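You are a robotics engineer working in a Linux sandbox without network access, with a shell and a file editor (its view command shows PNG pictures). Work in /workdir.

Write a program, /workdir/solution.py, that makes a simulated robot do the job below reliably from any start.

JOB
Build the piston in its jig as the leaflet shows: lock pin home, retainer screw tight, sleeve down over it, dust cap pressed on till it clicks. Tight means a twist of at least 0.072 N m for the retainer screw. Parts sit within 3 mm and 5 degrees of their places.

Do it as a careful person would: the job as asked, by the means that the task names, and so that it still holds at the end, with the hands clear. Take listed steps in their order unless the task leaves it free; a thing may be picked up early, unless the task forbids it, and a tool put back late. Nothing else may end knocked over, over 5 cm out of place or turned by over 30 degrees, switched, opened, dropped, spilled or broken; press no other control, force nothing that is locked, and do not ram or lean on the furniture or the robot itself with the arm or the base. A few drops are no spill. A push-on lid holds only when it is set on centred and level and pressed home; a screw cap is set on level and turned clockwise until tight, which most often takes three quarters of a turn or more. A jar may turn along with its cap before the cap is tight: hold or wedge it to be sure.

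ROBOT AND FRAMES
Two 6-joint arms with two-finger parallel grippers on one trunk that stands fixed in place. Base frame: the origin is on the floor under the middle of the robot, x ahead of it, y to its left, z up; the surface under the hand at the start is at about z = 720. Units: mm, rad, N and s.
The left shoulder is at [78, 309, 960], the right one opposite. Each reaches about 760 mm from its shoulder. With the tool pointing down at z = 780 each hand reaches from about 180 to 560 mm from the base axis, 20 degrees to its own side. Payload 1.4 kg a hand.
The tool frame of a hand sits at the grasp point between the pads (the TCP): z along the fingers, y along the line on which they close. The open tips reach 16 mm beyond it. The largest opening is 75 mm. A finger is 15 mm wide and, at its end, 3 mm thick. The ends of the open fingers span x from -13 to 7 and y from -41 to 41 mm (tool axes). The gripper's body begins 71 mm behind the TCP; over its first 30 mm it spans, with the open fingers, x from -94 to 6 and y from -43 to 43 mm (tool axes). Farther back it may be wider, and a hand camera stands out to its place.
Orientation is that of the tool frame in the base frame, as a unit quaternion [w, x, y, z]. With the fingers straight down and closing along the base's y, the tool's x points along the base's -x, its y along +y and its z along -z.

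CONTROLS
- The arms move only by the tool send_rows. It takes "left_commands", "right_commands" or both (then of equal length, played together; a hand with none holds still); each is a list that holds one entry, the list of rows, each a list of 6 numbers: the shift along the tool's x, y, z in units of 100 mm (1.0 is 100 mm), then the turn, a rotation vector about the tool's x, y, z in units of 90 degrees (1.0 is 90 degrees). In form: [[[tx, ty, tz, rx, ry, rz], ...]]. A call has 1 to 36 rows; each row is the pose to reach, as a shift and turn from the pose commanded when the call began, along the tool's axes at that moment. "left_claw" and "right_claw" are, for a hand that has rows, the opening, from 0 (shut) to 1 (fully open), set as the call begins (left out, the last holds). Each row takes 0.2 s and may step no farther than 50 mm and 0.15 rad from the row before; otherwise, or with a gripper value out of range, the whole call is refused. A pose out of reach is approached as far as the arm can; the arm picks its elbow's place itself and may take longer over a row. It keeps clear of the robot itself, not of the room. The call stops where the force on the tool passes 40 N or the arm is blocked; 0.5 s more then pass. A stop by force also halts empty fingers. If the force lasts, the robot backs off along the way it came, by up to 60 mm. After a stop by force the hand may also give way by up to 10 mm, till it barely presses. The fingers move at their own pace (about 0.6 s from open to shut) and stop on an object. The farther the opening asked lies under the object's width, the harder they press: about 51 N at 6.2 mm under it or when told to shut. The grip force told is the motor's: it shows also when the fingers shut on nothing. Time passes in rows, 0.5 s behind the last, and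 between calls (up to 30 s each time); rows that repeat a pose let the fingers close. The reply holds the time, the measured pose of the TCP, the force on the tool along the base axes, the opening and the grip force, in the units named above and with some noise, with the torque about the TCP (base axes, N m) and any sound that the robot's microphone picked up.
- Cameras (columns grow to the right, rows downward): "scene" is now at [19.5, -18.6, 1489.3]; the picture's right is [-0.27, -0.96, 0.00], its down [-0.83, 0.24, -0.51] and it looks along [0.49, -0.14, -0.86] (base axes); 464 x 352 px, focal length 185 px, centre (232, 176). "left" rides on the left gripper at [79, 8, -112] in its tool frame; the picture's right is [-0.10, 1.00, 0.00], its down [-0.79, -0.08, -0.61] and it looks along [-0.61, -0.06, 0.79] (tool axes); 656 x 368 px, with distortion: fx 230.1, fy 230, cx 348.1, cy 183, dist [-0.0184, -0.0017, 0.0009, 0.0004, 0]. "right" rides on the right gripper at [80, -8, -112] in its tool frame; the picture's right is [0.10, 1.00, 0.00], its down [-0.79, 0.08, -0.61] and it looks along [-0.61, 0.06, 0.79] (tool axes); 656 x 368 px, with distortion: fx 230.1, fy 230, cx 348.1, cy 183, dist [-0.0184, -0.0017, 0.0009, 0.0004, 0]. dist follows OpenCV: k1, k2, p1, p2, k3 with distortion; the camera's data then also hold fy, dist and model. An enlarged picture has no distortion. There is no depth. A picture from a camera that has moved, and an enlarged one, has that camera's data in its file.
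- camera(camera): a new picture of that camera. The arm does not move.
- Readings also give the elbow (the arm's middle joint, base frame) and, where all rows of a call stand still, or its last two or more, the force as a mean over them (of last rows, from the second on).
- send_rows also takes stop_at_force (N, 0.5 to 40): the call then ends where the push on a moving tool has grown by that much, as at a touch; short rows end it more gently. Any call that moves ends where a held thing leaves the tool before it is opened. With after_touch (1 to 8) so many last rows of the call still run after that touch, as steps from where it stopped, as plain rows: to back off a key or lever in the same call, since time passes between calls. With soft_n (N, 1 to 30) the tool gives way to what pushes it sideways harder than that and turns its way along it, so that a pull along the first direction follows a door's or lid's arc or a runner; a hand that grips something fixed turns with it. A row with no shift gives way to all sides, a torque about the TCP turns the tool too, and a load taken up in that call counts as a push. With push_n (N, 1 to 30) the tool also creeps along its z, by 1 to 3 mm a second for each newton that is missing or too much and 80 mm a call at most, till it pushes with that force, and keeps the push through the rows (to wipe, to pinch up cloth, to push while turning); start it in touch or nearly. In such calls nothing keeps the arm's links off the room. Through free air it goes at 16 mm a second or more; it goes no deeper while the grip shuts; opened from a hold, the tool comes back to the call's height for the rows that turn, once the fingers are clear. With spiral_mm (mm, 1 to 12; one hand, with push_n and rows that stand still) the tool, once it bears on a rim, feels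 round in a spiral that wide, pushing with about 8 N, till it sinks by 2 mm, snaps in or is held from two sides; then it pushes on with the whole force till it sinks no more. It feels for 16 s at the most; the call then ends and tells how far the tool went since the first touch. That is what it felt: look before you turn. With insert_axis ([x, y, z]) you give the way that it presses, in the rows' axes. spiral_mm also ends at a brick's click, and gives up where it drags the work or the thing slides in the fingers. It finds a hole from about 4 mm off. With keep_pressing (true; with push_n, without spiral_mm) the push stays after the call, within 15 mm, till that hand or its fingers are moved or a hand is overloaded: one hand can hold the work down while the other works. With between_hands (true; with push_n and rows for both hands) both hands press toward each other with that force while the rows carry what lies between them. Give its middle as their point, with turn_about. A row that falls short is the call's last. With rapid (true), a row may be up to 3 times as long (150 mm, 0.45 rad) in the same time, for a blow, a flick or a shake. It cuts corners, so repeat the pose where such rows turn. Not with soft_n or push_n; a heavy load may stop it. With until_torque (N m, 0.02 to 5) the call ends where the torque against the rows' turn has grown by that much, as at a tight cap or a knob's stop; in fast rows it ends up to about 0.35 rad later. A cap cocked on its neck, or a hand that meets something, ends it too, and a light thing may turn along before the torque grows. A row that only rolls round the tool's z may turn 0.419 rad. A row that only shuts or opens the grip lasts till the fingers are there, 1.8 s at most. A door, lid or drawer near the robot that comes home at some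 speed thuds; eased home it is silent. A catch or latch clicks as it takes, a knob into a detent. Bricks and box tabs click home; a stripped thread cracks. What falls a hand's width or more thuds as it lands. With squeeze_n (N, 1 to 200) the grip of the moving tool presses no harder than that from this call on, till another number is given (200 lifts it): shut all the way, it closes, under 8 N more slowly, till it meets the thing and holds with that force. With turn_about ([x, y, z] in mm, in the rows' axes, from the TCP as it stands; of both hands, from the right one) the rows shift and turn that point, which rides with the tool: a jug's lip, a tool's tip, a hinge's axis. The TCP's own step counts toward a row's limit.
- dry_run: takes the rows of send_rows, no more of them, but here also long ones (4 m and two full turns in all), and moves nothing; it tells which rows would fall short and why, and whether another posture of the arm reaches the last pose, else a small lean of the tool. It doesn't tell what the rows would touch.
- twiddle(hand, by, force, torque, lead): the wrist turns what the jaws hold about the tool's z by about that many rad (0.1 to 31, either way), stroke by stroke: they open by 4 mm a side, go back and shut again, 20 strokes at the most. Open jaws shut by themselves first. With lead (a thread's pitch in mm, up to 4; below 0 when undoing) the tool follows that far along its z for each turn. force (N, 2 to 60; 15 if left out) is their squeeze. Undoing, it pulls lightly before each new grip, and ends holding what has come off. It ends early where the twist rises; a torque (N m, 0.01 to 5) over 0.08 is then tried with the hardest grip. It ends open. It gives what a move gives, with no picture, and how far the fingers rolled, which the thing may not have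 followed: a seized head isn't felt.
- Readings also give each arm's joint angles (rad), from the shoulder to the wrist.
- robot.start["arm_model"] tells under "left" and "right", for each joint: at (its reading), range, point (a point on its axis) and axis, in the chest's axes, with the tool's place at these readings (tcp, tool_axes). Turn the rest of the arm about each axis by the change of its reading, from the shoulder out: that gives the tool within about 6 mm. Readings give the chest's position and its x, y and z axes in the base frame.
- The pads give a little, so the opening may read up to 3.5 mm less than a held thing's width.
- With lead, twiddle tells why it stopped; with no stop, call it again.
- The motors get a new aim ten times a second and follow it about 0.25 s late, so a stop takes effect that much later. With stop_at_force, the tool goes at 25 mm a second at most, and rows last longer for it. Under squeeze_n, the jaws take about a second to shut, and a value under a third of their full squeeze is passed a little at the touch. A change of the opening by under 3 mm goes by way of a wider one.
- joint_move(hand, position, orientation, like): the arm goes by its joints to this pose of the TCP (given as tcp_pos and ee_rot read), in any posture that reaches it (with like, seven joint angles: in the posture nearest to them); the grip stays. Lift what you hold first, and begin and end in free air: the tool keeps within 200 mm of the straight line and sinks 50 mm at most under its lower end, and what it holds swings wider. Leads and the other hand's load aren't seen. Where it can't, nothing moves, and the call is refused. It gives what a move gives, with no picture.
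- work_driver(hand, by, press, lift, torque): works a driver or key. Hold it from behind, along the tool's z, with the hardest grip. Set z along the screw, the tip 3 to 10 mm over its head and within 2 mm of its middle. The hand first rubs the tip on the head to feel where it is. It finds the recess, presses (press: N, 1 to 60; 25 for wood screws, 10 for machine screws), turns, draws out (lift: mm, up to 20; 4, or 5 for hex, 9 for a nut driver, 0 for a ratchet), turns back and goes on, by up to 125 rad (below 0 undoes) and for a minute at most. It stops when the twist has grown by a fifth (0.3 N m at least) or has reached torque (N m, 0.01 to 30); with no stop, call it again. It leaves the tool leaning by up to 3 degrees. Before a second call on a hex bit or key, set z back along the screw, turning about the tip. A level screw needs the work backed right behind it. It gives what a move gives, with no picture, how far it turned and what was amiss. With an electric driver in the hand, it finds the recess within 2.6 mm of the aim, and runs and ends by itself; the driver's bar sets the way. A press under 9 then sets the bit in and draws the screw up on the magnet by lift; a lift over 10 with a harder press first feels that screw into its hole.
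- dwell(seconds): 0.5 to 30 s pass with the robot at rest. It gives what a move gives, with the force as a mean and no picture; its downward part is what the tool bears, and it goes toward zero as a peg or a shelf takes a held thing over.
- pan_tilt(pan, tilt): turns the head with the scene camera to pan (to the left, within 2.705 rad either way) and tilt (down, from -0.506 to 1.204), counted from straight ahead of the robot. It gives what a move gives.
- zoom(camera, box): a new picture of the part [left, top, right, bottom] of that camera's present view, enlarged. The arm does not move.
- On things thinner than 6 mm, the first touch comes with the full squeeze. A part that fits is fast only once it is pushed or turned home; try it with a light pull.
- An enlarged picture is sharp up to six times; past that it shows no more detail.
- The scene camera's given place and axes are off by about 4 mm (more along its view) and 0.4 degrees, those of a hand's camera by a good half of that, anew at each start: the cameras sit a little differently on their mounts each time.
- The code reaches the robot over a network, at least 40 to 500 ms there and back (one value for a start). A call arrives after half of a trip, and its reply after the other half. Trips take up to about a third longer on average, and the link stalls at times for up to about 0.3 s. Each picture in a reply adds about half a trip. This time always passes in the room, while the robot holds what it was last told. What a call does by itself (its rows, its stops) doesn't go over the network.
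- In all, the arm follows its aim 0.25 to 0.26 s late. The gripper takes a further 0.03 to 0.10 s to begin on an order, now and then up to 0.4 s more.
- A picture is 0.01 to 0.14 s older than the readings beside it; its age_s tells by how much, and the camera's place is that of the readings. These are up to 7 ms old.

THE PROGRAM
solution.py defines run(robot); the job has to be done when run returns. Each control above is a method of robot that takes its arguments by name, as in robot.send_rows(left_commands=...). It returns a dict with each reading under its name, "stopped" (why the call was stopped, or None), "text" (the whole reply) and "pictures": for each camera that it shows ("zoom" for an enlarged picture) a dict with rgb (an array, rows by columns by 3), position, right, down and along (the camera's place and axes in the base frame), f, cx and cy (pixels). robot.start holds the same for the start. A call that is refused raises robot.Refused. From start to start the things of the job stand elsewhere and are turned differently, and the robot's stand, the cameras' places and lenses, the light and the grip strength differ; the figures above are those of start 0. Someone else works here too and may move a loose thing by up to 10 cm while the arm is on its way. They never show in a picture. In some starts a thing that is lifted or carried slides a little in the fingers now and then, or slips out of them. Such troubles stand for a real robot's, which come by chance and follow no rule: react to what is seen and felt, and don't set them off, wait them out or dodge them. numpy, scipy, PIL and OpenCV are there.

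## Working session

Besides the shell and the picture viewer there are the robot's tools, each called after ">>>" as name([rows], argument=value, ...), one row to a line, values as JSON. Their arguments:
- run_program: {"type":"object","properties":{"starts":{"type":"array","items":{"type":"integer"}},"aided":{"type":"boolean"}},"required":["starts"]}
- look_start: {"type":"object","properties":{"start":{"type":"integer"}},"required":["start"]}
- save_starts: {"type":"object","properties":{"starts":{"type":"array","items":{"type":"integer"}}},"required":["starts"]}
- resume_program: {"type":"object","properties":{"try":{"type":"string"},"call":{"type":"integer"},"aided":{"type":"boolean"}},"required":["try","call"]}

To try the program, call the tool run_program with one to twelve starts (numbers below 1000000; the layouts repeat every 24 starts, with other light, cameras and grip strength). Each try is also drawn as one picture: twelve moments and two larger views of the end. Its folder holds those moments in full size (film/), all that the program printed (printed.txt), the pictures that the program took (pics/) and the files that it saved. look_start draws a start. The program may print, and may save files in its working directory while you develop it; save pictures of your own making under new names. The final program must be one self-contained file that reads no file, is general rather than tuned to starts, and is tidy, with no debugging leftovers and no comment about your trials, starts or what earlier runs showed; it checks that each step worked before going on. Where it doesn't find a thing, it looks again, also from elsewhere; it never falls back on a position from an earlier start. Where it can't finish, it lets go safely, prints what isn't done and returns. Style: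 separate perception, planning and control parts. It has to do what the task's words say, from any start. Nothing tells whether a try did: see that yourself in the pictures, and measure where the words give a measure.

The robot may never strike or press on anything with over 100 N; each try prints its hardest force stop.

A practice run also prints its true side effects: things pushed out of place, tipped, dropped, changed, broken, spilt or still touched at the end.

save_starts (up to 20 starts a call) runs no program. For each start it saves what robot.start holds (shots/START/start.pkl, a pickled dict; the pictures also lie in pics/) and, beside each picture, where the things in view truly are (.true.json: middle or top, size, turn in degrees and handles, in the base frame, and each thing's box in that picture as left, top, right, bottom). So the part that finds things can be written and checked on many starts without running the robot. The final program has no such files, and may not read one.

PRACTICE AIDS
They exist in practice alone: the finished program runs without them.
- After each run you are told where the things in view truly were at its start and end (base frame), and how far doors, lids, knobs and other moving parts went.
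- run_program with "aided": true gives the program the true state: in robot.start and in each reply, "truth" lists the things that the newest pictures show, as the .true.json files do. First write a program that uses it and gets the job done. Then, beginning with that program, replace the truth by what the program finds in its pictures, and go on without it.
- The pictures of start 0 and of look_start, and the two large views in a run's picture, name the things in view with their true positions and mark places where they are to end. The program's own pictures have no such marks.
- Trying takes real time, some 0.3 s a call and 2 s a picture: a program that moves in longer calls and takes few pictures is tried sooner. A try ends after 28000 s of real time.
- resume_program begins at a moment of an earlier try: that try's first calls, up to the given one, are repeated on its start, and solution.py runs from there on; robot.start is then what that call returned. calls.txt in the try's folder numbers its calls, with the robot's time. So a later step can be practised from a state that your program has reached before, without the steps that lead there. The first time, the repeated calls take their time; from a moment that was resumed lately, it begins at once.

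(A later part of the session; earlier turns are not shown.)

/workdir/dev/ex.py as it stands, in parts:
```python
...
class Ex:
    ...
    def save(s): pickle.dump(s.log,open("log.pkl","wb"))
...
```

>>> run_program(starts=[154,155,156,157], aided=false)

```text
start 154: the program ran to its end; ended at 1562 s after 735 calls; force stops 0; side effects: none; picture: runs/046_start154/film.png
truly, at the start (base frame, mm): piston rod middle [246.0, 124.0, 741.0], turned -7.0 degrees; lock pin middle [568.0, -62.0, 729.0], turned -8.0 degrees; cup seal middle [399.0, -215.0, 745.0], turned -108.0 degrees; cup retainer middle [373.0, -291.0, 745.0], turned -108.0 degrees; flanged sleeve middle [363.0, 294.0, 746.0], turned -127.0 degrees; dust cap middle [646.0, 360.0, 730.0], turned 134.0 degrees; white seal board middle [391.0, -239.0, 733.0], turned -108.0 degrees; electric cross screwdriver middle [549.0, -250.0, 879.0], turned -90.0 degrees; way bar (green end pushed in: it drives in; red: o middle [544.0, -250.0, 828.0], slid to 5.0 (shut -5.0, open 5.0); piston fork middle [530.0, 200.0, 758.0], turned -90.0 degrees; electric cross screwdriver shaft middle [550.0, -250.0, 775.0], turned to -0.0 degrees (shut 0.0, open 360.0)
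truly, at the end (base frame, mm): piston rod middle [471.0, 0.0, 773.0], turned -91.0 degrees; lock pin middle [455.0, 0.0, 753.0], turned -90.0 degrees; cup seal middle [471.0, 0.0, 810.0], turned -79.0 degrees; cup retainer middle [470.0, 0.0, 813.0], turned -61.0 degrees; flanged sleeve middle [471.0, 0.0, 804.0], turned -168.0 degrees; dust cap middle [471.0, 0.0, 835.0], turned 95.0 degrees; white seal board middle [391.0, -239.0, 733.0], turned -108.0 degrees; electric cross screwdriver middle [549.0, -250.0, 879.0], turned -90.0 degrees; way bar (green end pushed in: it drives in; red: o middle [544.0, -250.0, 828.0], slid to 5.0 (shut -5.0, open 5.0); electric cross screwdriver shaft middle [550.0, -250.0, 775.0], turned to -0.0 degrees (shut 0.0, open 360.0); piston fork middle [530.0, 200.0, 758.0], turned -90.0 degrees
truly, parts that move: way bar (green end pushed in: it drives in; red: o slides from -5 (shut) to 5 (open) mm: 5 at the start, 5 to 5 on the way, 5 at the end; electric cross screwdriver shaft turns from 0 (shut) to 360 (open) degrees: -0 at the start, -0 to -0 on the way, -0 at the end
rod: the rod slipped out of the fingers
The piston is built.

start 155: the program ran to its end; ended at 1823 s after 830 calls; force stops 0; side effects: none; picture: runs/046_start155/film.png
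truly, at the start (base frame, mm): piston rod middle [577.0, 287.0, 741.0], turned 178.0 degrees; lock pin middle [588.0, -103.0, 729.0], turned 20.0 degrees; cup seal middle [438.0, -317.0, 745.0], turned -54.0 degrees; cup retainer middle [485.0, -382.0, 745.0], turned -54.0 degrees; flanged sleeve middle [541.0, 208.0, 746.0], turned -81.0 degrees; retainer screw middle [484.0, -209.0, 728.0], turned -90.0 degrees; dust cap middle [361.0, 222.0, 730.0], turned 54.0 degrees; white seal board middle [453.0, -338.0, 733.0], turned -54.0 degrees; electric cross screwdriver middle [599.0, -350.0, 879.0], turned -90.0 degrees; way bar (green end pushed in: it drives in; red: o middle [594.0, -350.0, 828.0], slid to 5.0 (shut -5.0, open 5.0); electric cross screwdriver shaft middle [600.0, -350.0, 775.0], turned to -0.0 degrees (shut 0.0, open 360.0)
truly, at the end (base frame, mm): lock pin middle [505.0, -100.0, 753.0], turned -90.0 degrees; cup seal middle [520.0, -100.0, 810.0], turned -35.0 degrees; cup retainer middle [519.0, -99.0, 813.0], turned -52.0 degrees; flanged sleeve middle [519.0, -100.0, 804.0], turned -111.0 degrees; retainer screw middle [519.0, -100.0, 813.0], turned 159.0 degrees; dust cap middle [519.0, -100.0, 835.0], turned 25.0 degrees; white seal board middle [453.0, -338.0, 733.0], turned -54.0 degrees; electric cross screwdriver middle [599.0, -350.0, 879.0], turned -90.0 degrees; way bar (green end pushed in: it drives in; red: o middle [594.0, -350.0, 828.0], slid to 5.0 (shut -5.0, open 5.0); electric cross screwdriver shaft middle [600.0, -350.0, 775.0], turned to -0.0 degrees (shut 0.0, open 360.0)
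truly, parts that move: way bar (green end pushed in: it drives in; red: o slides from -5 (shut) to 5 (open) mm: 5 at the start, 5 to 5 on the way, 5 at the end; electric cross screwdriver shaft turns from 0 (shut) to 360 (open) degrees: -0 at the start, -0 to -0 on the way, -0 at the end
pin: the right arm cannot reach there
pin: the right arm cannot reach there
pin: the pin is not to be found
The piston is built.

start 156: the program ran to its end; ended at 1807 s after 771 calls; force stops 0; side effects: none; picture: runs/046_start156/film.png
truly, at the start (base frame, mm): piston rod middle [545.0, -10.0, 744.0], turned -73.0 degrees; lock pin middle [628.0, -152.0, 729.0], turned -11.0 degrees; cup seal middle [383.0, -376.0, 745.0], turned -63.0 degrees; cup retainer middle [420.0, -447.0, 745.0], turned -63.0 degrees; flanged sleeve middle [326.0, -110.0, 746.0], turned 15.0 degrees; retainer screw middle [357.0, -249.0, 728.0], turned -138.0 degrees; dust cap middle [545.0, 176.0, 730.0], turned -134.0 degrees; electric cross screwdriver middle [549.0, -400.0, 879.0], turned -90.0 degrees; piston fork middle [530.0, 50.0, 758.0], turned -90.0 degrees; white seal board middle [395.0, -398.0, 733.0], turned -63.0 degrees; way bar (green end pushed in: it drives in; red: o middle [544.0, -400.0, 828.0], slid to 5.0 (shut -5.0, open 5.0); electric cross screwdriver shaft middle [550.0, -400.0, 775.0], turned to -0.0 degrees (shut 0.0, open 360.0)
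truly, at the end (base frame, mm): piston rod middle [469.0, -150.0, 773.0], turned 90.0 degrees; lock pin middle [455.0, -150.0, 753.0], turned -90.0 degrees; cup seal middle [469.0, -150.0, 810.0], turned -60.0 degrees; cup retainer middle [469.0, -149.0, 813.0], turned -22.0 degrees; flanged sleeve middle [469.0, -150.0, 804.0], turned -77.0 degrees; retainer screw middle [469.0, -150.0, 813.0], turned 138.0 degrees; dust cap middle [469.0, -150.0, 835.0], turned -175.0 degrees; white seal board middle [395.0, -398.0, 733.0], turned -63.0 degrees; electric cross screwdriver middle [549.0, -400.0, 879.0], turned -90.0 degrees; way bar (green end pushed in: it drives in; red: o middle [544.0, -400.0, 828.0], slid to 5.0 (shut -5.0, open 5.0); electric cross screwdriver shaft middle [550.0, -400.0, 775.0], turned to -0.0 degrees (shut 0.0, open 360.0)
truly, parts that move: way bar (green end pushed in: it drives in; red: o slides from -5 (shut) to 5 (open) mm: 5 at the start, 5 to 5 on the way, 5 at the end; electric cross screwdriver shaft turns from 0 (shut) to 360 (open) degrees: -0 at the start, -0 to -0 on the way, -0 at the end
rod: the rod is not to be found
The piston is built.

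start 157: the program ran to its end; ended at 1528 s after 682 calls; force stops 0; side effects: none; picture: runs/046_start157/film.png
truly, at the start (base frame, mm): piston rod middle [593.0, -261.0, 741.0], turned -151.0 degrees; lock pin middle [479.0, 113.0, 729.0], turned -9.0 degrees; cup seal middle [351.0, -291.0, 745.0], turned -72.0 degrees; cup retainer middle [375.0, -367.0, 745.0], turned -72.0 degrees; flanged sleeve middle [502.0, 271.0, 746.0], turned -96.0 degrees; dust cap middle [373.0, 124.0, 730.0], turned -114.0 degrees; white seal board middle [358.0, -315.0, 733.0], turned -72.0 degrees; electric cross screwdriver middle [599.0, -400.0, 879.0], turned -90.0 degrees; way bar (green end pushed in: it drives in; red: o middle [594.0, -400.0, 828.0], slid to 5.0 (shut -5.0, open 5.0); piston fork middle [580.0, 50.0, 758.0], turned -90.0 degrees
truly, at the end (base frame, mm): piston rod middle [520.0, -150.0, 773.0], turned 90.0 degrees; lock pin middle [505.0, -150.0, 753.0], turned -91.0 degrees; cup seal middle [520.0, -150.0, 810.0], turned -54.0 degrees; cup retainer middle [520.0, -150.0, 813.0], turned -24.0 degrees; flanged sleeve middle [519.0, -150.0, 804.0], turned -133.0 degrees; dust cap middle [519.0, -150.0, 835.0], turned -148.0 degrees; white seal board middle [358.0, -315.0, 733.0], turned -72.0 degrees; electric cross screwdriver middle [599.0, -400.0, 879.0], turned -90.0 degrees; way bar (green end pushed in: it drives in; red: o middle [594.0, -400.0, 828.0], slid to 5.0 (shut -5.0, open 5.0); electric cross screwdriver shaft middle [600.0, -400.0, 775.0], turned to -0.0 degrees (shut 0.0, open 360.0)
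truly, parts that move: way bar (green end pushed in: it drives in; red: o slides from -5 (shut) to 5 (open) mm: 5 at the start, 5 to 5 on the way, 5 at the end; electric cross screwdriver shaft turns from 0 (shut) to 360 (open) degrees: -0 at the start, -0 to -0 on the way, -0 at the end
The piston is built.
```

```bash
cd /workdir; cmp solution.py runs/046_start157/solution.py && cmp solution.py runs/045_start148/solution.py && echo same; timeout 20 python3 - <<'E'
import glob
from PIL import Image, ImageDraw
out=Image.new('RGB',(1600,800))
for i,s in enumerate(range(148,158)):
    im=Image.open(glob.glob(f'runs/04[56]_start{s}/film.png')[0]).convert('RGB').crop((200,660,500,960)).resize((320,400))
    ImageDraw.Draw(im).text((4,4),str(s),fill='white'); out.paste(im,(i%5*320,i//5*400))
out.save('/tmp/ends.png')
E
```

```text
same
```

View /tmp/ends.png

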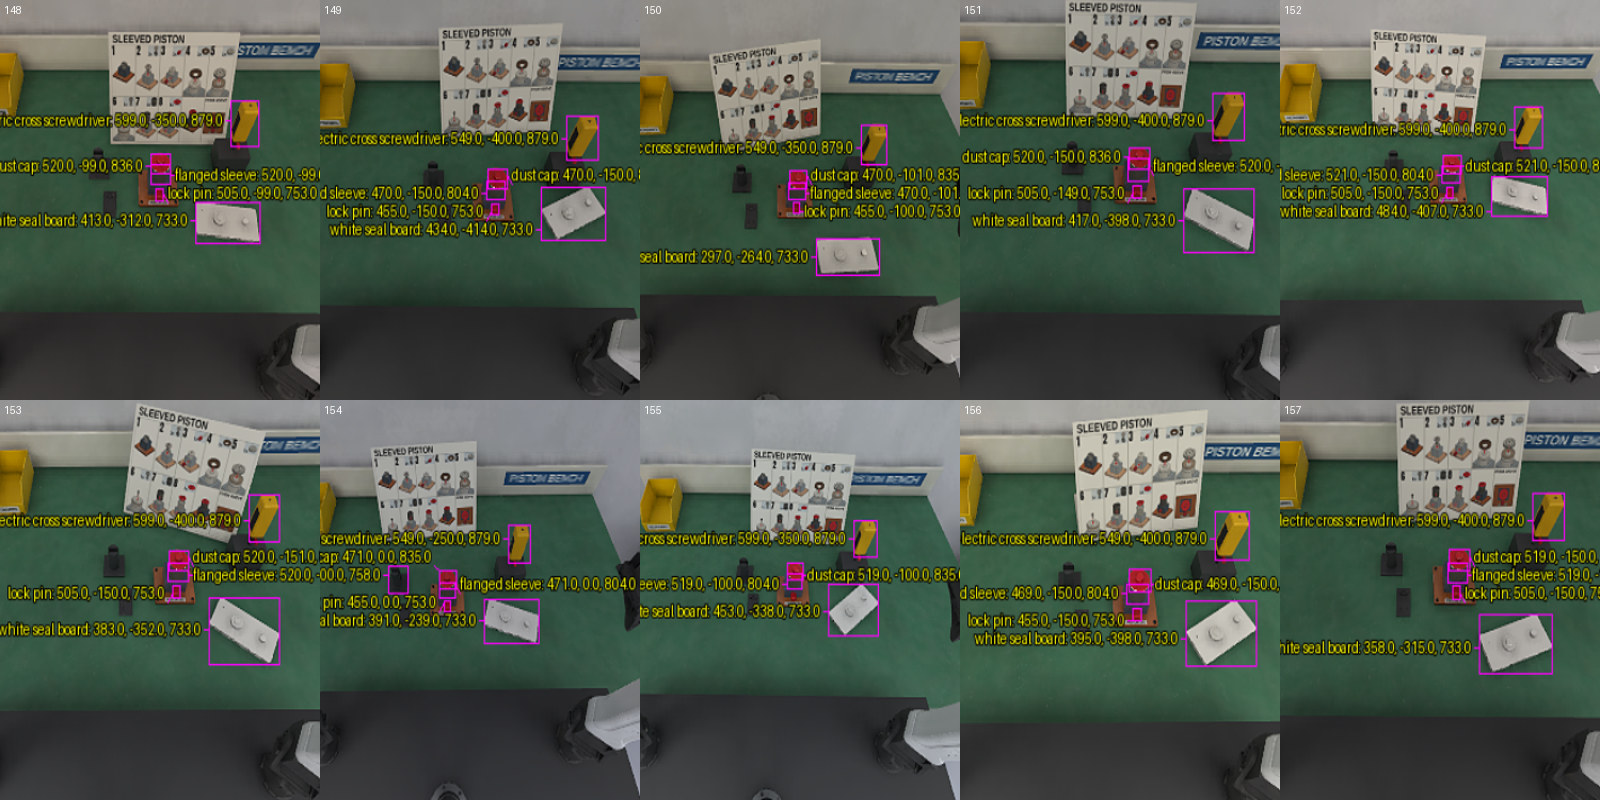

